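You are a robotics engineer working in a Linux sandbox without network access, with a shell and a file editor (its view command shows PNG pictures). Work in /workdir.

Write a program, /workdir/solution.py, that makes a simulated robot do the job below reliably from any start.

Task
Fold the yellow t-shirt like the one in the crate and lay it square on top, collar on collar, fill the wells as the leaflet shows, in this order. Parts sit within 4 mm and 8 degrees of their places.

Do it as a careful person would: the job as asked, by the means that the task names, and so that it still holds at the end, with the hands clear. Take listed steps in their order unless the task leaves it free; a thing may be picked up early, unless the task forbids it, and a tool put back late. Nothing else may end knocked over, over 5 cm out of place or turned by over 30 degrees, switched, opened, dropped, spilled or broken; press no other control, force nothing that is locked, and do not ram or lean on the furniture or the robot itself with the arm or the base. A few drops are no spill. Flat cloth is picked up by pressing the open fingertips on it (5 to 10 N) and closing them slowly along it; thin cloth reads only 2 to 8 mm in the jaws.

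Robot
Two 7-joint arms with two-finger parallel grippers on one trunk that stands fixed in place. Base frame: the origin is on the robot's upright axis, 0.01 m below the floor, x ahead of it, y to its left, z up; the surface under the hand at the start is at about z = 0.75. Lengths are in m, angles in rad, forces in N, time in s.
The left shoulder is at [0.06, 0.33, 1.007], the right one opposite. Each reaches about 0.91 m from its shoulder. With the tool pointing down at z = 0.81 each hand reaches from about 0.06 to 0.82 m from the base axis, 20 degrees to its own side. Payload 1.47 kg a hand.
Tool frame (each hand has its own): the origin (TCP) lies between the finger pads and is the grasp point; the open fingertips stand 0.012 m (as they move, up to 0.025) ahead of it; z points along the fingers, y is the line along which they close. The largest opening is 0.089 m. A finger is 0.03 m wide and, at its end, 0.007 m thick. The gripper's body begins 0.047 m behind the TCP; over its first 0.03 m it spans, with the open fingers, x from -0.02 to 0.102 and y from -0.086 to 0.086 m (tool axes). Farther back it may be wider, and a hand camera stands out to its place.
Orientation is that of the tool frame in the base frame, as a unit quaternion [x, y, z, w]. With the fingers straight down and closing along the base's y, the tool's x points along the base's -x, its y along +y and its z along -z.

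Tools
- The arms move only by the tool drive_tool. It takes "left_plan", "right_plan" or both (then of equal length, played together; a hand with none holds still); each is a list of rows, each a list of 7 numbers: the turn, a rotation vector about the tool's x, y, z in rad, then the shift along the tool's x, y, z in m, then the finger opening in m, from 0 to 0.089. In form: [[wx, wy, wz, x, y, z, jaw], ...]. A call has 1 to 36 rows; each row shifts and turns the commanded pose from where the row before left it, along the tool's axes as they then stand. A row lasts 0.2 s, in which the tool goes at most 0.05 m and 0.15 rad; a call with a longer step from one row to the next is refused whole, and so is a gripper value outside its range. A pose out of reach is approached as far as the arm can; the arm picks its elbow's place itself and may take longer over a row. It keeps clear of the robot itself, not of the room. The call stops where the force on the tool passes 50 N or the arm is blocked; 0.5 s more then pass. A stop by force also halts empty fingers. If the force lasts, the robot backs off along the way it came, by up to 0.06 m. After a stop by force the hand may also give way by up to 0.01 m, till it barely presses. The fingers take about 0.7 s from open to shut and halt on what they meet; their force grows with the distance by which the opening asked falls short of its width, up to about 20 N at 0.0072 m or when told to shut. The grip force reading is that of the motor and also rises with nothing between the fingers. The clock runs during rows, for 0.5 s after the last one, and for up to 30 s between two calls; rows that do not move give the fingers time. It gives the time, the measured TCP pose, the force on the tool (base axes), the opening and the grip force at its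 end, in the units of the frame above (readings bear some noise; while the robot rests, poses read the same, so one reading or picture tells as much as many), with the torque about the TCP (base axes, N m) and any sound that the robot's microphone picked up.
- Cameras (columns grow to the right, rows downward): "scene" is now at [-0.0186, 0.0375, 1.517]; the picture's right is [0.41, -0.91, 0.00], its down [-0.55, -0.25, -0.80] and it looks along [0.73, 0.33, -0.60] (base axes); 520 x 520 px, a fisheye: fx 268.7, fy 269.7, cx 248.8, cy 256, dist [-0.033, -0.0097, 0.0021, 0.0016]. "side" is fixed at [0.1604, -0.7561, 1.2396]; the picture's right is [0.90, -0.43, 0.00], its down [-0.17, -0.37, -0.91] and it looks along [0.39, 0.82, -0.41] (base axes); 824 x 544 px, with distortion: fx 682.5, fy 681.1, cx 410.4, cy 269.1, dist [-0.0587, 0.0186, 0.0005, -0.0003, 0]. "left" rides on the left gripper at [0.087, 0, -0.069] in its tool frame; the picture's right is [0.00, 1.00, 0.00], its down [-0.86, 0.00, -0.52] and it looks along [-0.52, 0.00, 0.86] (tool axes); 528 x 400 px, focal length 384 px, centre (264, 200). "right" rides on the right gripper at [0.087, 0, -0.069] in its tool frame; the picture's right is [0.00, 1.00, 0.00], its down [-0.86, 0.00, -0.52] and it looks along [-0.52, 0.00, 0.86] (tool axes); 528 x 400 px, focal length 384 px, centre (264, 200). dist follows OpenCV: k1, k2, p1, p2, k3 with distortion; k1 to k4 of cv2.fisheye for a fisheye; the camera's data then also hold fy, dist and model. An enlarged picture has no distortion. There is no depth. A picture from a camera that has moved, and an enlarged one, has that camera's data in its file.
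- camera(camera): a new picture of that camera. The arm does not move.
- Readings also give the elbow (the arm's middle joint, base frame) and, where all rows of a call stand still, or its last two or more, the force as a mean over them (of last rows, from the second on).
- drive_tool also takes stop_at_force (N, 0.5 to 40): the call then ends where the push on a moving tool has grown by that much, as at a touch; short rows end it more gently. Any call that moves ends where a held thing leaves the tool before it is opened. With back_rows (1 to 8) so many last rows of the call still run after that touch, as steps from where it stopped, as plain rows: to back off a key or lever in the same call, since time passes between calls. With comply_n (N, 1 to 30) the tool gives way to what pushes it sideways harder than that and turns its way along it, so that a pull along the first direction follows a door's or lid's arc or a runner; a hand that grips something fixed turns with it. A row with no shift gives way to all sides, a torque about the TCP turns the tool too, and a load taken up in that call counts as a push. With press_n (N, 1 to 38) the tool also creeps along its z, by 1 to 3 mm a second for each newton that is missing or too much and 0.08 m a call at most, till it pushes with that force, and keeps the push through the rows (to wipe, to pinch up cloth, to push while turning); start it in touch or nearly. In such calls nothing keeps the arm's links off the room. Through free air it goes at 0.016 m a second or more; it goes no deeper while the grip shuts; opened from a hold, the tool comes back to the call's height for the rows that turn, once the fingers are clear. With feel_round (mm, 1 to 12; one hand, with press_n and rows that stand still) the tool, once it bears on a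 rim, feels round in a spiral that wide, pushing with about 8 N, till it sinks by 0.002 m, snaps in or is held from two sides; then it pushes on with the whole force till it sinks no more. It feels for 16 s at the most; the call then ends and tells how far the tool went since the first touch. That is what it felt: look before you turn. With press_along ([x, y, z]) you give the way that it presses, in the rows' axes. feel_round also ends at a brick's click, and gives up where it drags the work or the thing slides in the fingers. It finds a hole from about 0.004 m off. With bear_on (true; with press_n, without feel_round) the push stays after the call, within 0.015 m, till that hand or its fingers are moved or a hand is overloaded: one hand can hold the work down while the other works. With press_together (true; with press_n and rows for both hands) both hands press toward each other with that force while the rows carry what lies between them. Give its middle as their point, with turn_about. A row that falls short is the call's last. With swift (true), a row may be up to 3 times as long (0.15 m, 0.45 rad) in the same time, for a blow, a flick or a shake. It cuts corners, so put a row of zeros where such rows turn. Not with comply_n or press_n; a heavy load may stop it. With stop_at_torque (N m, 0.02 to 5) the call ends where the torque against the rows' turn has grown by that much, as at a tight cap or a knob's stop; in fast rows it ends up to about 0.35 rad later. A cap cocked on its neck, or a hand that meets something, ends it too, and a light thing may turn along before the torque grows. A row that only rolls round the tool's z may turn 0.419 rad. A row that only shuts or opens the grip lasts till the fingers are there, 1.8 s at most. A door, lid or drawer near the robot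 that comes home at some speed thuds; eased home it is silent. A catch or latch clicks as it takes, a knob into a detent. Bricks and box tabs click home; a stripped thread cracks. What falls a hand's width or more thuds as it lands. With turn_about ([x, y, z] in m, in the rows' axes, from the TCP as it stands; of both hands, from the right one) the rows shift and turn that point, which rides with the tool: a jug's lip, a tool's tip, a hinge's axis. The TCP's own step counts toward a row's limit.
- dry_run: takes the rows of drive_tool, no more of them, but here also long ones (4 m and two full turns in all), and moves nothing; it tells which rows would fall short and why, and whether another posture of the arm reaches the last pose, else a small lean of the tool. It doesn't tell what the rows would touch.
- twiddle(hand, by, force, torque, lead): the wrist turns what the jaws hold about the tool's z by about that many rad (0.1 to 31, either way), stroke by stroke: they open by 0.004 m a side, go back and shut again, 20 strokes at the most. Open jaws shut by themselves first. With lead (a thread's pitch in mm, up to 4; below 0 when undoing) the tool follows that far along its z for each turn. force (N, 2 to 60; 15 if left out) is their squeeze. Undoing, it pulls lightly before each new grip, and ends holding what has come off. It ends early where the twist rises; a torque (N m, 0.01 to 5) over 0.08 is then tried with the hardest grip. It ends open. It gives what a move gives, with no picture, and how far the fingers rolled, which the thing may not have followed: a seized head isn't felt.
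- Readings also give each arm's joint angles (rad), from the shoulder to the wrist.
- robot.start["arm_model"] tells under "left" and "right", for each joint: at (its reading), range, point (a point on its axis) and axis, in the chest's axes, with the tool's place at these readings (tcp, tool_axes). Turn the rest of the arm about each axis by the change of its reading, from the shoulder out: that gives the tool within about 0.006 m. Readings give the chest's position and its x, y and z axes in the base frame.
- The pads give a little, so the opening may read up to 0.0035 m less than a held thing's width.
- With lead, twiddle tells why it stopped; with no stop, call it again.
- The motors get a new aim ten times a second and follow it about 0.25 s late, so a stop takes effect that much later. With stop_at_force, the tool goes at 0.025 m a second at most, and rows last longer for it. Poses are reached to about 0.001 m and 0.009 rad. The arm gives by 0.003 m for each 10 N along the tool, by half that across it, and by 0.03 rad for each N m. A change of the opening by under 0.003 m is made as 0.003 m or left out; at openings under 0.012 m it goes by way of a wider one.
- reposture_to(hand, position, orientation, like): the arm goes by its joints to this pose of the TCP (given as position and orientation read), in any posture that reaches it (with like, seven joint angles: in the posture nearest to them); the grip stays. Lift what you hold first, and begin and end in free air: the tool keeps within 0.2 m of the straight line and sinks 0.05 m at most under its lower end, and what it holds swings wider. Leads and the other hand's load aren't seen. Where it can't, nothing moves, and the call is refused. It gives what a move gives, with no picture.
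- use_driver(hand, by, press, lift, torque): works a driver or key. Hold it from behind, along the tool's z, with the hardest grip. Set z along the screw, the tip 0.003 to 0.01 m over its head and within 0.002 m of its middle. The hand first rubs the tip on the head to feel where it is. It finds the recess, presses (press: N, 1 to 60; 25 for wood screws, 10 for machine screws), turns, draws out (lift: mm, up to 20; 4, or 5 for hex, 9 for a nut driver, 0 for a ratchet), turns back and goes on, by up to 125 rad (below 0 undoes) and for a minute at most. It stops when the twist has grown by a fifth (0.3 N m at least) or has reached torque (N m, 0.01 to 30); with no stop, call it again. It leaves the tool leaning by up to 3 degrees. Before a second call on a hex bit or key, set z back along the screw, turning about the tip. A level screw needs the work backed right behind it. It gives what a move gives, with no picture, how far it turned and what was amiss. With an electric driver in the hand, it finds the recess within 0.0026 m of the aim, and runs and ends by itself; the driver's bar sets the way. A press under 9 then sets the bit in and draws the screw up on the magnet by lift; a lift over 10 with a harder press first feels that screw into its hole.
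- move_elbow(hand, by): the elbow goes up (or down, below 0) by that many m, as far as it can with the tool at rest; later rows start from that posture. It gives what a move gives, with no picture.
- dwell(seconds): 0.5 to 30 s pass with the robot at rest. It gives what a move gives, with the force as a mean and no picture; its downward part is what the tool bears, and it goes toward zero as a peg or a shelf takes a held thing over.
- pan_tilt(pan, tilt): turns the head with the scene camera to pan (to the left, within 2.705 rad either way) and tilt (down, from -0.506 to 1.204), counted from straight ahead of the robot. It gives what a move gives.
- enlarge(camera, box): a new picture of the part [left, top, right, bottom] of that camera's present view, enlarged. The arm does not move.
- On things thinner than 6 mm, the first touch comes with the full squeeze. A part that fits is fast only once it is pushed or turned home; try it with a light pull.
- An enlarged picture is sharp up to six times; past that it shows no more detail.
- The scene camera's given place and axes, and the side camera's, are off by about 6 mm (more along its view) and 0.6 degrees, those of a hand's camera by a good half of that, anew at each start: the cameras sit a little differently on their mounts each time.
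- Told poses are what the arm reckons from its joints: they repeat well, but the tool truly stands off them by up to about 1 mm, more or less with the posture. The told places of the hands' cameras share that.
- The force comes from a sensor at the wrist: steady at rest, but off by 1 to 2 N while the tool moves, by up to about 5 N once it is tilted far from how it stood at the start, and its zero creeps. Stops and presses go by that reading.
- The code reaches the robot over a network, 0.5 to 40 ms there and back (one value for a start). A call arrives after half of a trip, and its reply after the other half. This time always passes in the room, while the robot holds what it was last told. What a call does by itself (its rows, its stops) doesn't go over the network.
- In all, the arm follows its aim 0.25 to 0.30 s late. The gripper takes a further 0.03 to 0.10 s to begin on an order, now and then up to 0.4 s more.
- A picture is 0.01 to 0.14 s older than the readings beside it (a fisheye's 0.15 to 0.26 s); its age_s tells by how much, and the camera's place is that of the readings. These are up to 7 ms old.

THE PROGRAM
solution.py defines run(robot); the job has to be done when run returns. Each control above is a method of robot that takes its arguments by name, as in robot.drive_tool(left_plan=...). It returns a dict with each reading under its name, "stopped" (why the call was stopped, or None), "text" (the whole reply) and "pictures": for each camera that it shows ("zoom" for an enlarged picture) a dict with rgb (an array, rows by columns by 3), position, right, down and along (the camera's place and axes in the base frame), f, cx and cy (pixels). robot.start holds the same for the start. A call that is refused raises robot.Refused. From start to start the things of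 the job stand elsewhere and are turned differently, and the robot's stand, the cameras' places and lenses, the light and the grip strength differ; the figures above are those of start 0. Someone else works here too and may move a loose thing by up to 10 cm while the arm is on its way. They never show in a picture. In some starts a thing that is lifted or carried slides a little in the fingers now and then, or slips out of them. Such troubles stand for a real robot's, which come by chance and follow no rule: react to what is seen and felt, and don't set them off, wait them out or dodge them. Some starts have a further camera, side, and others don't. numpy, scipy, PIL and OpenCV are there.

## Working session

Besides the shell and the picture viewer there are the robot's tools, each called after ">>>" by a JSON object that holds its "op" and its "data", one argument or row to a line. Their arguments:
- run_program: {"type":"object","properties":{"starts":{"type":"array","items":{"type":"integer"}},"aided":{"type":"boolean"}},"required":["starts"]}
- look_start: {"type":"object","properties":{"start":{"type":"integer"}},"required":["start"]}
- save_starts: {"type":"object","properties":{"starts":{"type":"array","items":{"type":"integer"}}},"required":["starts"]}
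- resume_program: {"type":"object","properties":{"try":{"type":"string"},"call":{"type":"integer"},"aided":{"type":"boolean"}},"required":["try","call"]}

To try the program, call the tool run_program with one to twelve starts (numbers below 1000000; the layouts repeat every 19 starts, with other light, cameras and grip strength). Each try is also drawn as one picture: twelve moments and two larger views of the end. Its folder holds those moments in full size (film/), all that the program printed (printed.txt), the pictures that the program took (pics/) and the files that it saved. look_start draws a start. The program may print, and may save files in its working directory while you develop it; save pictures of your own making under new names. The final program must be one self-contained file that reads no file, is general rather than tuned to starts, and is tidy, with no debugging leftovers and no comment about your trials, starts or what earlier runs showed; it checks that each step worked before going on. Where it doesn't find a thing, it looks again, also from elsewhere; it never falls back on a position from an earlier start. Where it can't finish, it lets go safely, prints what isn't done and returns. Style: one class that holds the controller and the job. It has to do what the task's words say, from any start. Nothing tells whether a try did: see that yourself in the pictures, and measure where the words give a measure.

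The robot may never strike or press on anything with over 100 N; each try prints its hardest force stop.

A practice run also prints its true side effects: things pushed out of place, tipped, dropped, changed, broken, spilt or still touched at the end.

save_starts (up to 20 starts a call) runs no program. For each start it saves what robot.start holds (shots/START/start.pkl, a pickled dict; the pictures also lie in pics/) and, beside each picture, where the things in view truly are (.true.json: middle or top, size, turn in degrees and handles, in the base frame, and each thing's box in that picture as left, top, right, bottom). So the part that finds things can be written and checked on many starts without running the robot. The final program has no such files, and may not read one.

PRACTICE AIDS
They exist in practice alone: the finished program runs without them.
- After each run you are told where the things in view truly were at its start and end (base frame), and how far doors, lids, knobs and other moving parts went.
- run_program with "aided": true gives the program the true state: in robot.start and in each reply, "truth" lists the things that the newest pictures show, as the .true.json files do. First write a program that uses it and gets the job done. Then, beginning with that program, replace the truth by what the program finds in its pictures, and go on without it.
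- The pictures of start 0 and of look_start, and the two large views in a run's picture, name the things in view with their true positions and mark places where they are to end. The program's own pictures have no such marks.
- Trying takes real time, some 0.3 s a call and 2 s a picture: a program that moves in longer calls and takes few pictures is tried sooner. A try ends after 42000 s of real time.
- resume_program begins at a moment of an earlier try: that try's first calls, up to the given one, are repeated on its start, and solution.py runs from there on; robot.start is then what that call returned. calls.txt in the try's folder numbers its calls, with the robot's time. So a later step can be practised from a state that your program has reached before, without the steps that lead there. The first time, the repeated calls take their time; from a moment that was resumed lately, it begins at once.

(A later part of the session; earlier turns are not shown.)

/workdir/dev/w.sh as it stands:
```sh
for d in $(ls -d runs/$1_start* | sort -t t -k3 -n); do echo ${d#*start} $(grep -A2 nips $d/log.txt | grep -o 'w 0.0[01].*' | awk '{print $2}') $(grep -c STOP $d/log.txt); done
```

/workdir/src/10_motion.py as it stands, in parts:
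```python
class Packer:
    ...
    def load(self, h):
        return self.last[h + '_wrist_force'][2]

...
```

```bash
cd /workdir && cat src/40_clothsee.py src/45_cloth.py
```

```text
    # ------------------------------------------------------------------ seeing the shirt

    def cloth_in(self, shots, XY, z):
        """Mask of the largest piece of shirt that the pictures show on a grid at height z."""
        votes, count = 0.0, 0.0
        for shot in shots:
            tint = colours(cv2.GaussianBlur(shot['rgb'], (0, 0), 0.8))
            seen = self.sample(shot, self.unhidden(shot), at(XY, z)) > 0.99
            votes = votes + seen * self.sample(shot, tint['yellow'].astype(np.float32), at(XY, z))
            count = count + seen
        mask = (votes > 0.6 * count) & (XY[..., 0] > 0)
        mask &= beyond(self.crate, CRATE[2:], XY) > 0.012 if z < PILE_TOP else True
        pieces = blobs(cv2.morphologyEx(mask.astype(np.uint8), cv2.MORPH_OPEN, disc(1)))
        if not pieces or pieces[0].sum() * CELL ** 2 < 0.012:
            raise RuntimeError('the shirt is nowhere in sight')
        return binary_fill_holes(pieces[0])

    def observe(self, middle, distance=0.6):
        """Map the shirt on the bench from two sides. Gives the points that it covers."""
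        aims = [np.add(middle, [0, side * 0.2 * distance]) for side in (1, -1)]
        self.shots = [self.look('left', aim, distance, -self.bearing('left', aim)) for aim in aims]
        self.cloth = self.cloth_in(self.shots, self.bench, 0.005)
        return self.bench[self.cloth]

    def print_shows(self, point):
        """Whether the head sees the shirt's print near a point."""
        point = self.axes.apply(point) + self.origin
        way = point - [0, 0, 1.52]
        self.robot.pan_tilt(pan=heading(way), tilt=float(np.arctan2(-way[2], norm(way[:2]))))
        shot = self.robot.enlarge(camera='scene', box=[205, 205, 305, 305])['pictures']['zoom']
        v = np.array([shot['right'], shot['down'], shot['along']]) @ (point - shot['position'])
        tint = colours(cv2.GaussianBlur(shot['rgb'], (0, 0), 1.5))
        near = norm((np.argwhere(tint['red'] | tint['green'])[:, ::-1] - [shot['cx'], shot['cy']]) * v[2] / shot['f'] - v[:2]) < 0.07
        self.note('print', near.sum() * (v[2] / shot['f']) ** 2 * 1e4)
        return near.sum() * (v[2] / shot['f']) ** 2 > 0.0001

    def face_up(self):
        """Whether the last pictures show the print on the shirt."""
        red = [self.sample(shot, colours(shot['rgb'])['red'].astype(np.uint8), at(self.bench, 0.005)) for shot in self.shots]
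        return np.max(red, 0)[self.cloth].sum() * CELL ** 2 > 0.0007

    def overhang(self):
        """How far the cloth in the crate reaches beyond the pile's far, left, near and right edge."""
        pile, z = self.pile(), PILE_TOP + 0.012
        h = self.nearer(pile)
        self.shots = [self.look(h, pile[:2], 0.45, turn, 0.0, z) for turn in (0.6, -0.6)]
        XY = grid([-0.22, -0.22], [0.22, 0.22], CELL)
        votes = []
        for shot in self.shots:
            r, g, b = np.moveaxis(np.log(cv2.GaussianBlur(self.sample(shot, shot['rgb'], at(outward(pile, XY), z)), (0, 0), 1) + 4.0), -1, 0)
            tint = 2.5 * g - 1.5 * r - b
            votes.append(tint > np.median(tint[norm(XY) < 0.09]) - 0.25)
        cloth = XY[blobs(cv2.morphologyEx(np.any(votes, 0).astype(np.uint8), cv2.MORPH_OPEN, disc(2)))[0]]
        return np.concatenate([cloth.max(0), -cloth.min(0)]) - np.tile(PILE[2:], 2) / 2

    def find_hem(self, limit):
        """The frame of the strip's hem, as the hands see it beyond a depth while they hold the shoulders over it."""
        self.shots = [self.picture(h) for h in HANDS]
        mask = 0
        for shot in self.shots:
            yellow = colours(cv2.GaussianBlur(shot['rgb'], (0, 0), 1.5))['yellow'].astype(np.uint8)
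            fingers = (np.array([[-0.1, 0.08], [0.1, 1.0]]) * shot['f'] + shot['centre']).astype(int)
            mask = mask | self.sample(shot, cv2.rectangle(yellow, *fingers.tolist(), 0, -1), at(self.bench, 0.012))
        mask &= (self.bench[..., 0] > limit) & (beyond(self.crate, CRATE[2:], self.bench) > 0.012)
        pieces = [piece for piece in blobs(cv2.morphologyEx(mask, cv2.MORPH_OPEN, disc(4))) if piece.sum() * CELL ** 2 > 0.0005]
        if not pieces:
            raise RuntimeError('the hem does not show')
        cloth = self.bench[np.any(pieces, 0)]
        ys = cloth[:, 1].mean() + np.linspace(-0.05, 0.05, 11)
        slope = np.polyfit(ys, [np.max(cloth[:, 0] * (abs(cloth[:, 1] - y) < 0.005)) for y in ys], 1)[0]
        frame = at(cloth.mean(0), np.clip(-0.7 * slope, -0.25, 0.25))
        x, y = inward(frame, cloth).T
        end = np.percentile(x, 98)
        return at(outward(frame, [end, np.percentile(y[x > end - 0.05], [1, 99]).mean()]), frame[2])

    def outside(self, points):
        """How far points lie outside the shirt as it was last mapped; below 0 inside it."""
        out, inside = (cv2.distanceTransform(m.astype(np.uint8), cv2.DIST_L2, 5) for m in (~self.cloth, self.cloth))
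        index = ((points - self.bench[0, 0]) / CELL).astype(np.float32)
        return CELL * cv2.remap(out - inside, index[None, :, ::-1], None, cv2.INTER_LINEAR, borderMode=cv2.BORDER_REPLICATE)[0]

    def fit_shirt(self):
        """The frame of the spread shirt, and how far its body and its top are from lying flat."""
        half = np.concatenate([np.linspace(a, b, int(norm(b - a) / 0.01), endpoint=False) for a, b in zip(SHIRT, SHIRT[1:])])
        edge = np.concatenate([half, half * [1, -1]])
        body = edge[:, 0] > -0.24
        cloth = self.bench[self.cloth]
        hem = np.percentile(cloth[:, 0], 99)
        start = np.array([hem, cloth[cloth[:, 0] > hem - 0.2, 1].mean(), 0.0])
        frame = least_squares(lambda x: self.outside(outward(start + x - 1, edge[body])), np.ones(3),
                              loss='soft_l1', f_scale=0.003, diff_step=0.003).x - 1 + start
        off = abs(self.outside(outward(frame, edge)))
        return frame, np.percentile(off[body], 95), np.percentile(off[~body], 90)

    @staticmethod
    def corner(cloth, tip, inset):
        """Where and with what heading of the tool to pinch a corner of the cloth."""
        out = unit(tip - cloth[norm(cloth - tip) < 0.05].mean(0))
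        return tip - inset * out, wrap(heading(out) + np.pi / 2, np.pi)

    @staticmethod
    def loose_end(cloth):
        """Where and how to pinch the end that sticks farthest out of a heap."""
        out = cloth - cloth.mean(0)
        tip = cloth[np.argmax(norm(out) + 0.3 * out[:, 1])]
        lobe = norm(cloth - tip) < 0.06
        way = ray(heading(out[lobe & (norm(out) > norm(out[lobe]).max() - 0.024)].mean(0)) - 0.06)
        return cloth.mean(0) + way * ((out[lobe] @ way).max() - 0.013), wrap(heading(way) + np.pi / 2, np.pi)

    def fan_tips(self, cloth):
        """Where and how to pinch the apex of the fanned shirt and the end of its nearest long lobe."""
        apex = cloth[cloth[:, 1].argmax()]
        away, angle = norm(cloth - apex), np.arctan2(cloth[:, 0] - apex[0], apex[1] - cloth[:, 1])
        angles = np.arange(-1.2, 1.2, 0.01)
        reach = np.array([away[abs(angle - a) < 0.01].max(initial=0) for a in angles])
        long = np.minimum(np.where(reach == maximum_filter1d(reach, 9), 0.45, 0.495), away.max() - 0.035)
        cuff = cloth[np.argmax(away * (angle < angles[np.argmax(reach > long)] + 0.07))]
        return dict(left=self.corner(cloth, apex, 0.008), right=self.corner(cloth, cuff, 0.008))

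    @staticmethod
    def box(cloth):
        """Frame and size of the smallest rectangle round the cloth that lies roughly along the bench's axes."""
        boxes = []
        for turn in np.arange(-0.5, 0.5, 0.01):
            low, high = np.percentile(inward(np.array([0, 0, turn]), cloth), [0.5, 99.5], axis=0)
            boxes.append((np.prod(high - low), turn, outward(np.array([0, 0, turn]), (low + high) / 2), high - low))
        _, turn, middle, size = min(boxes)
        return at(middle, turn), size

    # ------------------------------------------------------------------ handling the shirt

    def level_way(self, h, places, z, yaw, jaw, lean=0.0):
        """Heading and lean, near those asked, that put both fingertips evenly on each of the places."""
        options = sorted((abs(turn) + 1.5 * abs(other - lean), yaw + turn, other)
                         for turn in np.arange(-0.6, 0.61, 0.1) for other in np.arange(-0.4, 1.11, 0.05))
        for _, yaw, lean in options:
            ways = [self.tips_at(xy, z, tool(yaw, lean), jaw) for xy in places]
            if all(self.stretch(h, *way[:2]) < WRIST_REACH and self.clearance(way, self.obstacles('shirt')) > -0.003 for way in ways):
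                return yaw, lean
        raise RuntimeError('the shirt is out of reach')

    def touch(self, ways, force, clear=0.12):
        """Set fingertips down near way points, one hand after the other. Gives the way points that press with force."""
        self.travel({h: (p + UP * 0.018, R, jaw) for h, (p, R, jaw) in ways.items()}, clear)
        pressed = {}
        for h, (p, R, jaw) in ways.items():
            idle = self.load(h)
            self.go(h, (p - UP * 0.006, R, jaw), step=0.004, stop_at_force=3)
            pressed[h] = self.pose(h)[0] - UP * np.clip(force - self.load(h) + idle, -8, force) * 0.0003, R, jaw
            self.note('touch', h, self.pose(h)[0] - p, self.load(h) - idle)
        return pressed

    def pinch(self, grips, jaw=0.05, cant=0.0, z=0.0):
        """Pinch up cloth at {hand: (place, heading of the tool)}. Gives the headings used."""
        poses = {h: self.level_way(h, [xy], z, yaw, jaw, cant) for h, (xy, yaw) in grips.items()}
        cloth = self.bench[self.cloth]

        def way(h, deeper):
            xy, (yaw, lean) = grips[h][0], poses[h]
            inside = unit(cloth[np.argsort(norm(cloth - xy))[:600]].mean(0) - xy)
            return self.tips_at(xy + deeper * inside + np.clip(0.04 * lean, -0.009, 0.009) * ray(yaw), z, tool(yaw, lean), jaw)

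        for force, deeper in ((5, 0.0), (7, 0.012), (9, 0.024)):
            ways = self.touch({h: way(h, deeper) for h in grips if h not in self.holding}, force)
            self.move({h: [(p, R, jaw), (p - R.apply(UP) * (self.tip(0) - self.tip(jaw)), R, 0.0)] for h, (p, R, _) in ways.items()})
            self.note('pinch', {h: (np.round(grips[h][0], 3).tolist(), np.round(poses[h], 2).tolist(), self.width(h)) for h in grips})
            self.holding |= {h for h in ways if self.width(h) > 0.0007}
            if self.holding >= set(grips):
                return {h: poses[h][0] for h in grips}
        raise RuntimeError('the fingers have missed the cloth')

    def lead(self, ways, **options):
        """Move with cloth in the fingers, and check that it is still there."""
        self.move(ways, **options)
        self.note('lead', [(np.round(self.pose(h)[0] - ways[h][-1][0], 3).tolist(), self.width(h), np.round(self.last[h + '_joint angles'], 1).tolist()) for h in ways])
        if min(map(self.width, ways)) < 0.0004:
            raise RuntimeError('the cloth has slipped from the fingers')

    def let_go(self, *hands, jaw=0.03):
        self.holding -= set(hands)
        self.move({h: [self.shifted(h, UP * z, jaw) for z in (0.002, 0.004, 0.09)] for h in hands})

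    def abreast(self, span, yaws, *stops, cant=0.0):
        """Way points for both hands, span apart, at stops (frame of their middle, height, least lean)."""
        def way(h, frame, z, lean):
            xy = outward(np.array(frame), [0, SIDE[h] * span / 2])
            for yaw in np.linspace(frame[2] + yaws[h], self.bearing(h, xy), 16)[:8]:
                turned = self.over(h, xy, z, yaw, 0.0, lean, cant)
                if self.clearance(turned, self.obstacles('shirt')) > 0.004:
                    break
            return turned

        return {h: [way(h, *stop) for stop in stops] for h in HANDS}

    def fan_out(self, place, yaw, twist):
        """Lift the shirt by a tip till it hangs free, turn it, and lay it out toward the left."""
        yaw = self.pinch(dict(left=(place, yaw)), 0.06)['left']
        y, turned = self.line, 0.2 + twist
        self.lead(dict(left=[self.over('left', xy, z, yaw + share * (turned - yaw)) for xy, z, share in (
            (place, 0.1, 0), ((place + [0.14, y]) / 2, 0.45, 0.3), ((0.08, y + 0.04), 0.58, 0.65), ((0.238, y - 0.21), 0.58, 1))]), rest=4)
        self.lead(dict(left=[self.over('left', xy, z, turned) for xy, z in (
            ((0.226, y + 0.03), 0.29), ((0.214, y + 0.27), 0.04), ((0.21, y + 0.35), 0.012))]), step=0.1)
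        self.let_go('left')

    def spread(self, grips):
        """Take the shirt by both cuffs, stretch it, and lay it out toward the robot as far as the bench's edge."""
        yaws, y, square = self.pinch(grips), self.line, dict(left=0.0, right=0.0)
        (left, _), (right, _) = (grips[h] for h in HANDS)
        frame = at((left + right) / 2, heading(left - right) - np.pi / 2)
        ways = self.abreast(min(0.44, norm(left - right)), {h: yaws[h] - frame[2] for h in HANDS}, (frame, 0.1, 0))
        self.lead({h: ways[h] + high for h, high in self.abreast(0.43, square, ((0.2, y, 0), 0.43, 0)).items()})
        self.lead(self.abreast(0.53, square, ((0.2, y, 0), 0.43, 0)), stop_at_force=3)
        span = norm(self.fingertips('left') - self.fingertips('right')) - 0.015
        self.note('span', span)
        y -= np.clip(2 * (self.distance('right', (0.35, y - span / 2)) - 0.85), 0, 0.08)
        if self.print_shows(np.array([0.2, y, 0.38])):
            stops = ((0.195, 0.18, 0.4), (0.065, 0.05, 0.4), (0.03, 0.012, 0.3))
        else:
            stops = self.V.get('near', ((0.195, 0.2, 0.4), (0.05, 0.115, 0.3), (0.15, 0.01, 0.3), (0.03, 0.008, 0.3)))
        self.lead(self.abreast(span, square, ((0.385, y, 0), 0.4, 0)), rest=3, slack=0.04)
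        self.lead(self.abreast(span, square, *(((x, y, 0), z, lean) for x, z, lean in ((0.375, 0.36, 0), *stops))))
        self.let_go(*HANDS)

    def brush_open(self, frame):
        """Hold the shirt down with one hand and brush its turned-back top over the bench's edge with the other."""
        pin = outward(frame, [0.25 - frame[0], -0.09])
        bearing = self.bearing('right', pin)
        pin -= max(0.0, self.distance('right', pin) - 0.85) * ray(bearing)
        self.go('right', self.touch(dict(right=self.over('right', pin, 0.0, bearing, 0.024, 0.8)), 5)['right'])
        self.holding.add('right')
        for x, y in ((0.168, 0), (0.118, 0.11), (0.108, -0.08)):
            start = outward(frame, [x - frame[0], y])
            start[0] -= max(0.0, 0.13 - inward(at(pin, bearing), start)[1]) / np.sin(bearing)
            end = np.array([-0.025, start[1] + 0.3 * y])
            ways = [self.over('left', xy, z, np.pi / 2, 0.016) for xy, z in ((start, 0.05), (start, 0.008), (end, 0.008))]
            self.travel(dict(left=ways[0]), 0.07)
            self.go('left', *ways[1:], step=0.025, slack=0.05)
        self.holding.clear()
        self.move({h: [self.shifted(h, UP * 0.1)] for h in HANDS})

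    def slide_cloth(self, place, goal, turn):
        """Press open fingertips on the shirt and slide it over the bench."""
        yaw, lean = self.level_way('left', [place, goal], 0.0, 0.0, 0.085)
        way = self.touch(dict(left=self.tips_at(place, 0.0, tool(yaw - turn, lean), 0.085)), 7)['left']
        p, R, jaw = self.tips_at(goal, 0.0, tool(yaw, lean), 0.085)
        self.go('left', way, (at(p[:2], way[0][2]), R, jaw), step=0.015, rest=1)
        self.go('left', self.shifted('left', UP * 0.15))

    def open_top(self):
        """Where the shirt's body lies flat, open its top and draw it onto the bench. Gives what fit_shirt gives."""
        frame, body, top = self.fit_shirt()
        self.note('FIT', frame, body, top)
        if body > 0.02 or frame[0] > HEM - 0.04:
            return frame, body, top
        self.brush_open(frame)
        goal = np.array([HEM, max(frame[1], self.line - 0.02)])
        inset = [max(0.09, self.distance('left', goal) - 0.83), 0.0]
        self.slide_cloth(outward(frame, np.negative(inset)), goal - inset, -frame[2])
        self.observe((0.24, self.line))
        return self.fit_shirt()

    def unfold(self):
        """Bring the shirt to lie flat on its face, with its collar toward the robot. Gives its frame."""
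        self.observe((0.22, self.line + 0.12))
        fans, respread = cycle(((1, 0.0), (1, -np.pi), (-1, 0.0))), False
        for attempt in range(self.V.get('rounds', 12)):
            frame, body, top = self.open_top()
            self.note('FIT', frame, body, top)
            cloth, face_up = self.bench[self.cloth], body < 0.02 and self.face_up()
            if body < 0.015 and top < 0.03 and not face_up:
                return frame
            tips = {side: self.corner(cloth, cloth[np.argmax(side * cloth[:, 1])], 0.008) for side in (1, -1)}
            respread = body < 0.02 and not face_up and not respread
            if respread:
                self.spread({h: tips[SIDE[h]] for h in HANDS})
            else:
                side, twist = (-1, 0.0) if face_up else next(fans) if attempt else (0, -np.pi)
                self.fan_out(*tips[side] if side else self.loose_end(cloth), twist)
                self.spread(self.fan_tips(self.observe((0.22, self.line + 0.08))))
            self.observe((0.2, self.line))
        raise RuntimeError('the shirt does not come to lie flat')

    def fold_over(self, start, end, stroke):
        """Pinch the cloth's edge, lay it over in an arc and stroke it down."""
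        yaw, lean = self.level_way('left', [start, end], 0.0, wrap(heading(end - start) + np.pi / 2, np.pi), 0.05)
        self.pinch(dict(left=(start, yaw)), cant=lean)
        R, top = self.pose('left')[1], 0.42 * norm(end - start)
        self.lead(dict(left=[self.tips_at(start + share * (end - start), 0.013 + rise * top, R, 0.0)
                             for share, rise in ((0.04, 0.25), (0.18, 0.65), (0.5, 1), (0.82, 0.5), (1, 0))]))
        if stroke:
            self.holding.clear()
            on = end + 0.035 * unit(end - start)
            self.go('left', *(self.tips_at(xy, z, R, 0.024) for xy, z in ((end, 0.012), (end, 0.011), (on, 0.011), (on, 0.08))), step=0.03)
        else:
            self.let_go('left')

    def fold_sides(self, frame):
        """Fold in the sleeve, and then whatever else lies too far out, on one side and then on the other."""
        for side in (1, -1):
            for n in range(5):
                shirt = inward(frame, self.bench[self.cloth]) * [1, side]
                (x, edge), hem = shirt[np.argmax(shirt @ [0.05, 1])], shirt[np.argmax(shirt @ [1, 1]), 0]
                if self.V['hemfirst'] and not n:
                    x = 0.0
                sleeve = x < -0.25 and edge > 0.16
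                if sleeve:
                    x, end = shirt[np.argmax(shirt @ [-0.3, 1]), 0] + 0.035, self.V['cuff']
                elif edge + 0.05 * x > 0.108:
                    x = min(x, hem - 0.025)
                    x -= max(0.0, self.distance('left', outward(frame, [x, side * edge])) - 0.855)
                    end = x - (hem + 0.005) * (x > hem - 0.06) - 0.015 * (not n), 0.05
                    end = end[0] - max(0.0, self.distance('left', outward(frame, [end[0], side * end[1]])) - 0.855), end[1]
                else:
                    break
                edge = shirt[abs(shirt[:, 0] - x) < 0.006, 1].max()
                self.fold_over(*outward(frame, np.multiply([(x, edge - 0.008), end], [1, side])), sleeve)
                self.observe((0.24, frame[1]))
        length, width = self.box(self.bench[self.cloth])[1]
        self.note('STRIP', length, width)
        if length < 0.42 or not 0.16 < width < 0.25:
            raise RuntimeError('the sides have not folded straight')

    def near_corners(self, inset, depth):
        """The frame between the near corners of the cloth, so far from its sides and its end, and their distance."""
        cloth = self.bench[self.cloth]
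        frame, size = self.box(cloth)
        x, y = inward(frame, cloth).T
        across = y[abs(x + size[0] / 2 - 0.05) < 0.01]
        span = max(np.ptp(across) - 2 * inset, 0.135)
        left, right = (outward(frame, [x[abs(y - across.mean() - side * (span / 2 - 0.01)) < 0.005].min() + depth,
                                       across.mean() + side * span / 2]) for side in (1, -1))
        return at((left + right) / 2, heading(left - right) - np.pi / 2), span

    def pinch_abreast(self, frame, span, jaw, cant=0.0):
        self.pinch({h: (outward(frame, [0, SIDE[h] * span / 2]), frame[2] + OUTWARD[h]) for h in HANDS}, jaw, cant)

    def draw_depth(self, y):
        """How far toward the robot the hands can draw the shirt along a line across the bench."""
        x, dy = self.shoulder('left')[:2] - [0, y + 0.075]
        return max(-0.14, x + np.sqrt(max(0.0, 0.175 ** 2 - dy ** 2)))

    def fold_in_half(self):
        """Take the strip by both shoulders, draw it back until its hem is in reach, and lay the shoulders on the hem."""
        frame, y = self.box(self.bench[self.cloth])[0], self.fold_line
        if abs(frame[1] - y) > 0.05:
            place = outward(frame, [0.06, 0])
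            self.slide_cloth(place, np.array([place[0], y]), 0.0)
            self.observe((0.24, y))
        elif self.distance('right', (0.27, frame[1] - 0.075)) < 0.83:
            y = max(y, frame[1])
        grip, span = self.near_corners(0.018, 0.014)
        back = self.draw_depth(y)
        for _ in range(3):
            self.pinch_abreast(grip, span, 0.06)
            self.lead(self.abreast(span, OUTWARD, (grip, 0.02 + 0.3 * grip[0], 0), *(
                ((back + on, y, 0), z, 0) for on, z in ((0, 0.04), (0.035, 0.077), (0.13, 0.11), (0.31, 0.11)))), rest=1)
            hem = self.find_hem(back + 0.33)
            self.note('HEM', hem, back)
            self.snap('mid')
            stops = [(at(outward(hem, [x, 0]), hem[2]), z, 0) for x, z in ((-0.045, 0.06), (-0.02, 0.02))]
            self.lead(self.abreast(span, OUTWARD, *stops), step=0.04, slack=0.04)
            self.let_go(*HANDS)
            cloth = self.observe((0.16, y), 0.45)
            size, grip = self.box(cloth)[1], stops[-1][0]
            self.note('PACKET', *self.box(cloth), len(cloth) * CELL ** 2 / np.prod(size))
            if abs(size[0] - PILE[2]) < 0.025 and size[1] < PILE[3] + 0.02 and len(cloth) * CELL ** 2 > 0.82 * np.prod(size):
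                return
        raise RuntimeError('the halves do not lie on each other')

    def lay_on_pile(self):
        """Take the folded shirt by the corners of its fold and lay it on the one in the crate, collar first."""
        frame, size = self.box(self.observe((0.16, self.fold_line), 0.45))
        grip, span = self.near_corners(self.V['inset'], self.V['depth'])
        self.pinch_abreast(grip, span, self.V['jaw'])
        size[0] = np.clip(size[0], 0.235, 0.26)
        pile, hang = self.pile(), size[0] - 0.024 - self.V['depth']

        def stop(base, x, z):
            return at(outward(base, [size[0] / 2 + x, 0]), base[2]), z, 0.0

        high = hang + RIM + 0.03
        self.lead(self.abreast(span, OUTWARD, stop(frame, -hang, 0.04), stop(frame, -0.5 * hang, high),
                               *(stop(pile, x, high) for x in (-0.03, -0.01, -0.005, -0.005)),
                               *(stop(pile, -0.009 - back * hang, PILE_TOP + 0.012 + rise * hang)
                                 for back, rise in ((-0.02, 1), (0.2, 0.82), (0.6, 0.5), (0.95, 0.12), (1, 0)))), step=0.07)
        self.holding.clear()
        back = at(-ray(pile[2]), 0.0)
        self.move({h: [self.shifted(h, back * x + UP * z, 0.024) for x, z in ((0.005, 0.006), (0.01, 0.008), (0.03, 0.008), (0.025, 0.09))]
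                   for h in HANDS}, 0.03)
        self.cloth = None
```

```bash
cd /workdir; cat dev/d6.py
```

```text
class Drop(Dev):
    dropped = set(); rng = np.random.default_rng(max(START, 0))
    def carry(self, name, h, goal, yaws, lean, higher=0.0):
        if name in self.dropped: return super().carry(name, h, goal, yaws, lean, higher)
        self.dropped.add(name); start = self.parts[name][:2]
        path = self.route(name, start, goal[:2])
        ends = (self.bearing(h, xy) + wrap(yaw - self.bearing(h, xy)) for xy, yaw in zip((start, goal), yaws))
        W = [self.grip_way(name, p[:2], p[2], yaw, lean, -0.005) for p, yaw in zip(path, np.linspace(*ends, len(path)))]
        d = beyond(self.crate, CRATE[2:], path[:, :2]); k = max(1, min(np.argmax(d < self.rng.uniform(-0.04, 0.03)), len(W) - 2))
        self.go(h, *W[:k + 1], step=0.03); self.go(h, (*W[k][:2], WIDE), rest=2)
        raise RuntimeError('dropped on purpose')
    def trouble(self):
        print('   AT', [(f.name, f.lineno) for f in traceback.extract_tb(sys.exc_info()[2])])
    def recover(self, name, middle, turn):
        for t in self.robot.camera(camera=self.nearer(middle)).get('truth', []):
            if t['name'] == name: self.note('ERR', name, middle - self.local(t['centre']), t.get('tilt'))
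        return super().recover(name, middle, turn)
def run(robot):
    b = Drop(robot); b.survey(); b.plan_bench(); b.observe((0.22, b.berths[0][1] + 0.6)); b.take_stock(); b.berths = []; b.done = ['shirt']
    b.persist(b.fill_wells, tries=10); b.withdraw(); print(b.done)
```

```bash
cd /workdir && ls runs | awk -F_ '{print $1}' | sort | uniq -c | tail -18 | tr '\n' ' '; echo; for r in 020 021 028 029 030 031 032 033 035; do echo "== $r"; grep -H -E "Trying|Stopped" runs/${r}_*/log.txt 2>/dev/null | sed 's#runs/##; s#/log.txt##' | cut -c1-150; done
```

```text
     10 017      12 020       4 021      12 022      12 023       1 024      12 025      12 026       1 027       1 028      12 029       1 030       1 031       1 032       1 033      10 034      12 035       8 036 
== 020
== 021
021_start102:Trying again: the coffee tin does not sit in its well
021_start102:Trying again: the coffee tin is not where it was
021_start102:Trying again: the coffee tin is not where it was
021_start105:Trying again: the fingers do not get over the crate's wall
021_start105:Trying again: the nut tin is not where it was
021_start108:Trying again: the fingers do not get over the crate's wall
021_start108:Trying again: stopped in row 4 (right hand): the held thing left the tool; the commanded pose is now the measured one
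== 028
== 029
029_start739:Trying again: stopped in row 5 (right hand): the held thing left the tool; the commanded pose is now the measured one
029_start784:Trying again: the honey jar is not in the fingers
029_start784:Trying again: stopped in row 8 (right hand): the held thing left the tool; the commanded pose is now the measured one
029_start784:Trying again: the honey jar is not where it was
029_start784:Trying again: the honey jar is not where it was
029_start784:Trying again: the honey jar is not where it was
029_start784:Stopped: the honey jar is not where it was
029_start785:Trying again: the honey jar is not in the fingers
029_start785:Trying again: stopped in row 5 (right hand): the held thing left the tool; the commanded pose is now the measured one
029_start911:Trying again: the nut tin does not go into its well
029_start912:Stopped: the fingers have missed the cloth
029_start913:Stopped: the fingers have missed the cloth
029_start914:Trying again: the honey jar is not in the fingers
029_start920:Stopped: the shirt does not come to lie flat
== 030
== 031
== 032
== 033
== 035
035_start1036:Stopped: the shirt is out of reach
035_start1037:Stopped: the shirt is out of reach
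035_start1066:Trying again: the soap carton is nowhere in sight
035_start1066:Trying again: the nut tin is nowhere in sight
035_start1066:Trying again: the nut tin is nowhere in sight
035_start1066:Trying again: the soap carton is nowhere in sight
035_start1066:Trying again: the soap carton is nowhere in sight
035_start1066:Stopped: the nut tin is nowhere in sight
035_start1134:Trying again: the fingers do not get round the coffee tin
035_start1135:Trying again: the soap carton does not go into its well
035_start1140:Trying again: the fingers do not get round the nut tin
035_start1141:Trying again: stopped in row 5 (right hand): the held thing left the tool; the commanded pose is now the measured one
035_start1141:Trying again: stopped in row 7 (left hand): the held thing left the tool; the commanded pose is now the measured one
035_start1141:Trying again: stopped in row 9 (left hand): the held thing left the tool; the commanded pose is now the measured one
```

```bash
cd /workdir && grep -H -E "OVER|BOXTRUE|PACKET|STRIP|hemfirst" runs/035_*/log.txt | sed 's#runs/##; s#/log.txt##' | cut -c1-170; cat dev/end.py; ls runs/035_start1135* | head -30
```

```text
035_start1034:[0] {'hemfirst': 0, 'depth': 0.022, 'cuff': (-0.315, -0.012), 'inset': 0.035, 'jaw': 0.07, 'rounds': 4, 'tries': 1}
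035_start1034:[448] STRIP 0.4524 0.1966
035_start1034:[485] PACKET [0.185 0.307 0.   ] [0.242 0.214] 0.9575
035_start1034:[535] OVER [-0.01    0.0045  0.022   0.0205]
035_start1034:[535] BOXTRUE [[78, 106], [-131, 111], [-142, -111], [70, -123], [86, -5]]
035_start1036:[0] {'hemfirst': 0, 'depth': 0.017, 'cuff': (-0.315, -0.012), 'inset': 0.028, 'jaw': 0.05, 'rounds': 4, 'tries': 1}
035_start1036:[399] STRIP 0.4568 0.2039
035_start1036:[436] PACKET [0.1901 0.3066 0.11  ] [0.2173 0.2084] 0.9291
035_start1037:[0] {'hemfirst': 1, 'depth': 0.022, 'cuff': (-0.315, -0.012), 'inset': 0.028, 'jaw': 0.05, 'rounds': 4, 'tries': 1}
035_start1037:[557] STRIP 0.4637 0.2068
035_start1037:[595] PACKET [0.1971 0.326  0.11  ] [0.2445 0.235 ] 0.929
035_start1066:[0] {'hemfirst': 0, 'depth': 0.017, 'cuff': (-0.305, -0.022), 'inset': 0.035, 'jaw': 0.07, 'rounds': 4, 'tries': 1}
035_start1071:[0] {'hemfirst': 1, 'depth': 0.012, 'cuff': (-0.315, -0.012), 'inset': 0.035, 'jaw': 0.07, 'rounds': 4, 'tries': 1}
035_start1071:[396] STRIP 0.4599 0.1992
035_start1071:[432] PACKET [0.1893 0.3155 0.06  ] [0.2356 0.2145] 0.9654
035_start1071:[483] OVER [-0.002   0.0085  0.008   0.0205]
035_start1071:[483] BOXTRUE [[100, 105], [-116, 108], [-124, -99], [80, -123], [102, 0]]
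035_start1127:[0] {'hemfirst': 1, 'depth': 0.022, 'cuff': (-0.305, -0.022), 'inset': 0.035, 'jaw': 0.07, 'rounds': 4, 'tries': 1}
035_start1127:[374] STRIP 0.451 0.2009
035_start1127:[415] PACKET [ 0.1898  0.4365 -0.06  ] [0.2444 0.2055] 0.9721
035_start1127:[553] OVER [-0.01    0.0045  0.024   0.0165]
035_start1127:[553] BOXTRUE [[79, 90], [-138, 110], [-141, -101], [66, -127], [85, -5]]
035_start1134:[0] {'hemfirst': 0, 'depth': 0.012, 'cuff': (-0.305, -0.022), 'inset': 0.035, 'jaw': 0.07, 'rounds': 4, 'tries': 1}
035_start1134:[460] STRIP 0.4471 0.2069
035_start1134:[501] PACKET [0.1855 0.2643 0.09  ] [0.2251 0.2171] 0.925
035_start1134:[619] OVER [-0.01    0.0105  0.02    0.0125]
035_start1134:[619] BOXTRUE [[97, -112], [81, 96], [-129, 113], [-135, -103], [87, -2]]
035_start1135:[0] {'hemfirst': 1, 'depth': 0.017, 'cuff': (-0.305, -0.022), 'inset': 0.035, 'jaw': 0.07, 'rounds': 4, 'tries': 1}
035_start1135:[396] STRIP 0.464 0.2035
035_start1135:[435] PACKET [0.1986 0.2804 0.06  ] [0.2324 0.2167] 0.9275
035_start1135:[487] OVER [0.004  0.0065 0.008  0.0105]
035_start1135:[487] BOXTRUE [[106, -113], [108, 101], [-115, 110], [-119, -105], [96, -7]]
035_start1136:[0] {'hemfirst': 0, 'depth': 0.022, 'cuff': (-0.305, -0.022), 'inset': 0.028, 'jaw': 0.05, 'rounds': 4, 'tries': 1}
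035_start1136:[404] STRIP 0.4603 0.1967
035_start1136:[442] PACKET [0.1941 0.2806 0.04  ] [0.2396 0.2179] 0.9263
035_start1136:[498] OVER [0.     0.0125 0.008  0.0085]
035_start1136:[498] BOXTRUE [[100, -106], [99, 111], [-122, 112], [-103, -111], [107, 21]]
035_start1140:[0] {'hemfirst': 0, 'depth': 0.012, 'cuff': (-0.315, -0.012), 'inset': 0.028, 'jaw': 0.05, 'rounds': 4, 'tries': 1}
035_start1140:[387] STRIP 0.4575 0.202
035_start1140:[445] PACKET [0.2081 0.1845 0.18  ] [0.2268 0.2128] 0.9544
035_start1140:[493] OVER [-0.006   0.0105 -0.      0.0065]
035_start1140:[493] BOXTRUE [[98, -103], [95, 109], [-113, 116], [-110, -90], [104, 22]]
035_start1141:[0] {'hemfirst': 1, 'depth': 0.017, 'cuff': (-0.315, -0.012), 'inset': 0.028, 'jaw': 0.05, 'rounds': 4, 'tries': 1}
035_start1141:[509] STRIP 0.4542 0.1996
035_start1141:[562] PACKET [ 0.1956 -0.0574  0.14  ] [0.2233 0.2206] 0.9661
035_start1141:[607] OVER [ 0.002   0.0165 -0.002   0.0205]
035_start1141:[607] BOXTRUE [[114, -122], [124, 111], [-107, 112], [-113, -97], [98, 4]]
035_start1149:[0] {'hemfirst': 1, 'depth': 0.012, 'cuff': (-0.305, -0.022), 'inset': 0.028, 'jaw': 0.05, 'rounds': 4, 'tries': 1}
035_start1149:[470] STRIP 0.4635 0.1906
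035_start1149:[505] PACKET [0.1922 0.1993 0.05  ] [0.2385 0.1994] 0.9654
035_start1149:[555] OVER [-0.006   0.0045  0.004   0.0185]
035_start1149:[555] BOXTRUE [[97, -117], [108, 104], [-120, 94], [-112, -104], [100, 3]]
import sys;sys.path.insert(0,'/workdir/dev')
from cm import *
ims=[];lab=[]
for d in sys.argv[1:]:
  for d in sorted(glob.glob(f'/workdir/runs/{d}')):
    for f in glob.glob(d+'/c00_hang.png'): ims.append(cv2.resize(cv2.imread(f)[...,::-1],(340,340)));lab.append('')
    for f in sorted(glob.glob(d+'/o*end.pkl')):
        b=load(f);c=0.001;XY=grid([-0.17,-0.17],[0.17,0.17],c)[::-1,::-1]
        im=np.ascontiguousarray(b.sample(b.shots[0],b.shots[0]['rgb'],at(outward(b.pile(),XY),0.04)))
        cv2.rectangle(im,(170-108,170-122),(170+107,170+122),(0,0,255),1);ims.append(im);lab.append(d.split('/')[-1].replace('start',''))
show(ims,4,1,lab)
c11_mid.png
c15_trouble.png
calls.txt
film
film.png
log.txt
o01_obs.pkl
o02_obs.pkl
o03_obs.pkl
o04_obs.pkl
o05_obs.pkl
o06_obs.pkl
o07_obs.pkl
o08_obs.pkl
o09_obs.pkl
o10_obs.pkl
o11_mid.pkl
o12_obs.pkl
o13_obs.pkl
o14_end.pkl
pics
printed.txt
solution.py
```

```bash
cd /workdir && grep -B3 -A2 -E "Trying" runs/035_start1141/log.txt | cut -c1-220; grep -A1 -E "Trying" runs/029_start7{39,84,85}/log.txt | grep AT | cut -c1-220; python dev/end.py '035_*'
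```

```text
[123] top soap carton 0.7504
[127] top soap carton 0.7294
[132] grip soap carton right 0.0 0.0 [ 0.0005 -0.0014  0.    ] 0.0279 18.5
Trying again: stopped in row 5 (right hand): the held thing left the tool; the commanded pose is now the measured one
   AT [('persist', 1248), ('make_room', 1287), ('move_part', 760), ('carry', 692), ('go', 275), ('move', 265)]
[133] TRUE trouble 2min [[183, 354, 6], [201, 405, 2], [248, 355, 2], [207, 530, 8], [266, 431, 2]] 0.2 top 0.0806
--
[667] top coffee tin 0.8192
[671] top coffee tin 0.8399
[676] grip coffee tin left 5.4978 0.0 [-0.0014  0.0013  0.    ] 0.0519 18.5
Trying again: stopped in row 7 (left hand): the held thing left the tool; the commanded pose is now the measured one
   AT [('persist', 1248), ('fill', 1304), ('move_part', 760), ('carry', 692), ('go', 275), ('move', 265)]
[678] TRUE trouble 45min [[398, -41, 26], [396, -240, 43], [306, -112, 35], [315, -155, 39], [376, -140, 54]] 0.3 top 0.0756
--
[869] top nut tin 0.8157
[873] top nut tin 0.8409
[878] grip nut tin left 5.4978 0.0 [-0.001   0.0009  0.    ] 0.0555 18.0
Trying again: stopped in row 9 (left hand): the held thing left the tool; the commanded pose is now the measured one
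   AT [('persist', 1248), ('fill', 1304), ('move_part', 760), ('carry', 692), ('go', 275), ('move', 265)]
[880] TRUE trouble 47min [[398, -41, 26], [396, -240, 43], [306, -112, 35], [315, -155, 39], [376, -140, 54]] 0.3 top 0.0756
runs/029_start739/log.txt-   AT [('persist', 1236), ('fill', 1292), ('move_part', 760), ('carry', 692), ('go', 275), ('move', 265)]
runs/029_start784/log.txt-   AT [('persist', 1236), ('make_room', 1275), ('move_part', 759), ('pick', 673)]
runs/029_start784/log.txt-   AT [('persist', 1236), ('fill', 1292), ('move_part', 760), ('carry', 692), ('go', 275), ('move', 265)]
runs/029_start784/log.txt-   AT [('persist', 1236), ('fill', 1292), ('move_part', 759), ('pick', 666)]
runs/029_start784/log.txt-   AT [('persist', 1236), ('fill', 1292), ('move_part', 759), ('pick', 666)]
runs/029_start784/log.txt-   AT [('persist', 1236), ('fill', 1292), ('move_part', 759), ('pick', 666)]
runs/029_start785/log.txt-   AT [('persist', 1236), ('make_room', 1275), ('move_part', 759), ('pick', 673)]
runs/029_start785/log.txt-   AT [('persist', 1236), ('fill', 1292), ('move_part', 760), ('carry', 692), ('go', 275), ('move', 265)]
```

View /workdir/tmp/a.png

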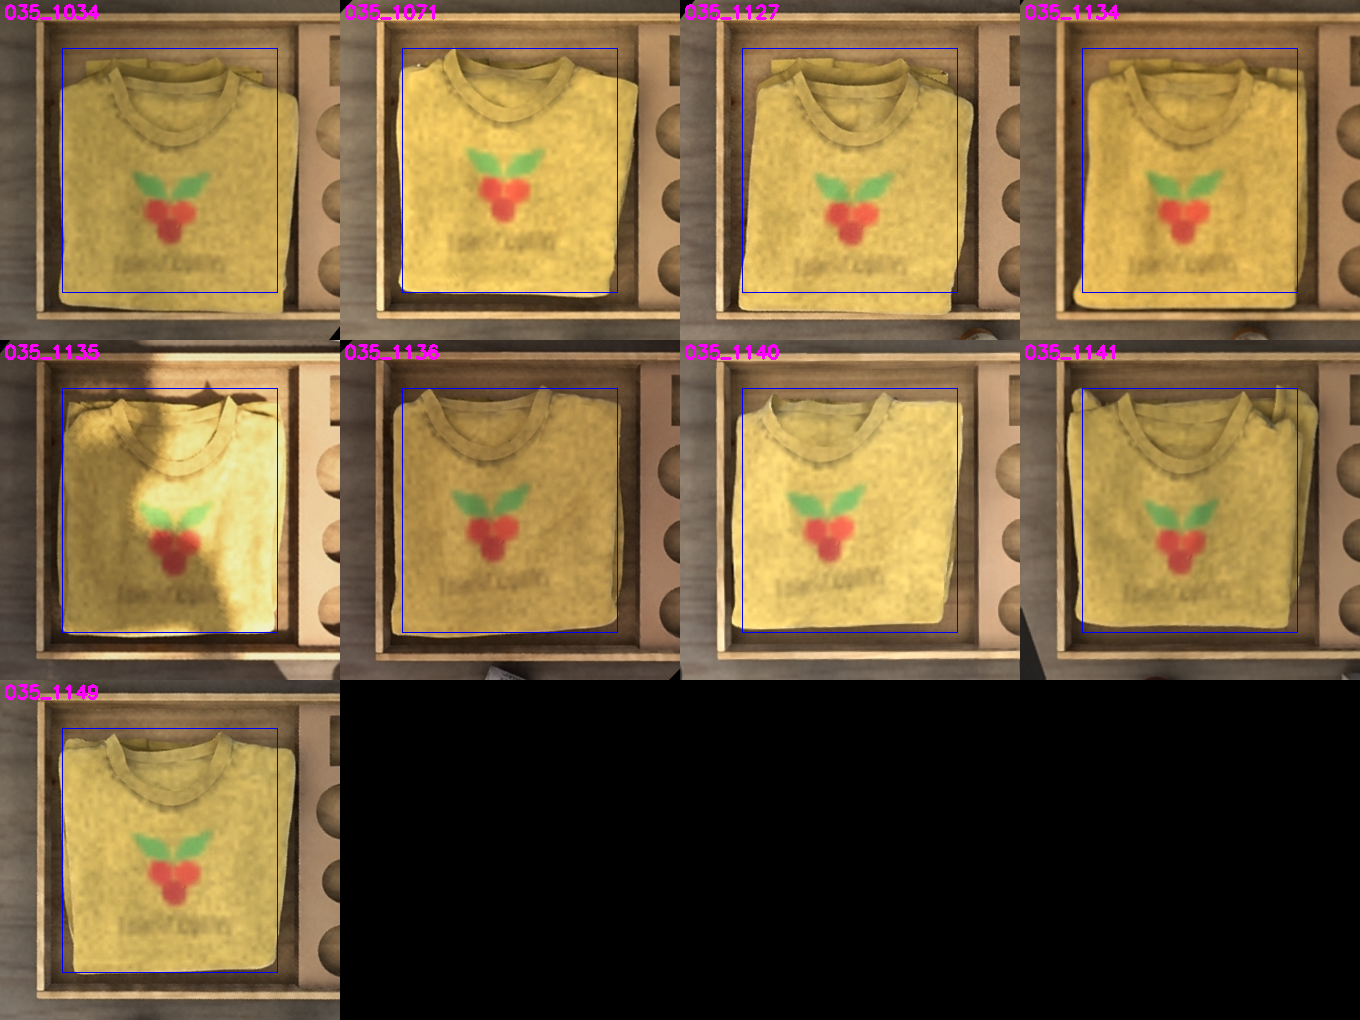

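```bash
cd /workdir && cat dev/geo.py | head -40; python - <<'E'
import json,glob
t=json.load(open('shots/0/pics/000_scene.true.json')) if glob.glob('shots/0/pics/000_scene.true.json') else json.load(open(glob.glob('shots/0/pics/*scene*.true.json')[0]))
print(json.dumps(t)[:3500])
E
```

```text
import sys;sys.path.insert(0,'/workdir/dev')
from off import *
def world(s):
    T={}
    for f in glob.glob(f'/workdir/shots/{s}/pics/*.true.json'):
        for t in json.load(open(f))['things']: T[t['name']]=t
    if 'gift crate' not in T: return None
    c=T['gift crate'];a=wrap(np.radians(c['yaw'])+np.pi/2,np.pi)
    b=Packer(type('R',(),dict(start=pickle.load(open(f'/workdir/shots/{s}/start.pkl','rb')))));b.origin[2]=c['foot_top_z'][0]
    b.rebase(at(outward(at(c['centre'][:2],a),[-0.28,0.1855]),a));b.crate=np.array([0.28,-0.1855,0])
    b.parts={n:at(b.local(T[n]['centre'])[:2],np.radians(T[n]['yaw'])-a) for n in PARTS if n in T}
    b.heap=b.local(T['yellow t-shirt']['centre'])[:2] if 'yellow t-shirt' in T else None
    return b
if __name__=='__main__':
  for s in sorted(map(int,os.listdir('/workdir/shots')),key=lambda s:(s%19,s)):
    if s%19 in (0,1,4,6,9,17):
        b=world(s)
        if b: print(s%19,s,round(b.axes.as_rotvec()[2],2),*[(100*b.shoulder(h)[:2]).astype(int) for h in HANDS],'|',*[(100*p[:2]).astype(int) for p in b.parts.values()],b.heap)
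{"time_s": 0.0, "things": [{"name": "yellow t-shirt", "centre": [0.575, 0.616, 0.776], "corners": [[0.681, 0.673, 0.752], [0.532, 0.76, 0.757], [0.459, 0.559, 0.755], [0.608, 0.486, 0.779]], "top_z": 0.83, "own_corners": [[0.525, 0.583, 0.755], [0.542, 0.634, 0.751], [0.591, 0.585, 0.751], [0.545, 0.759, 0.757]], "lies_open": 0.21, "neck": [0.606, 0.661, 0.751]}, {"name": "coffee tin", "centre": [0.452, -0.128, 0.797], "size": [0.052, 0.052, 0.095], "yaw": -78.0, "tilt": 0, "foot_top_z": [0.749, 0.844], "box": [348, 357, 375, 388]}, {"name": "honey jar", "centre": [0.466, 0.191, 0.782], "size": [0.044, 0.044, 0.065], "yaw": 127.0, "tilt": 0, "foot_top_z": [0.749, 0.814], "box": [262, 335, 275, 356]}, {"name": "nut tin", "centre": [0.476, -0.235, 0.777], "size": [0.056, 0.056, 0.056], "yaw": -69.0, "tilt": 0, "foot_top_z": [0.749, 0.805], "box": [376, 364, 401, 390]}, {"name": "soap carton", "centre": [0.588, -0.36, 0.784], "size": [0.05, 0.028, 0.07], "yaw": -87.0, "tilt": 0, "foot_top_z": [0.749, 0.819], "box": [410, 344, 433, 368]}]}
```

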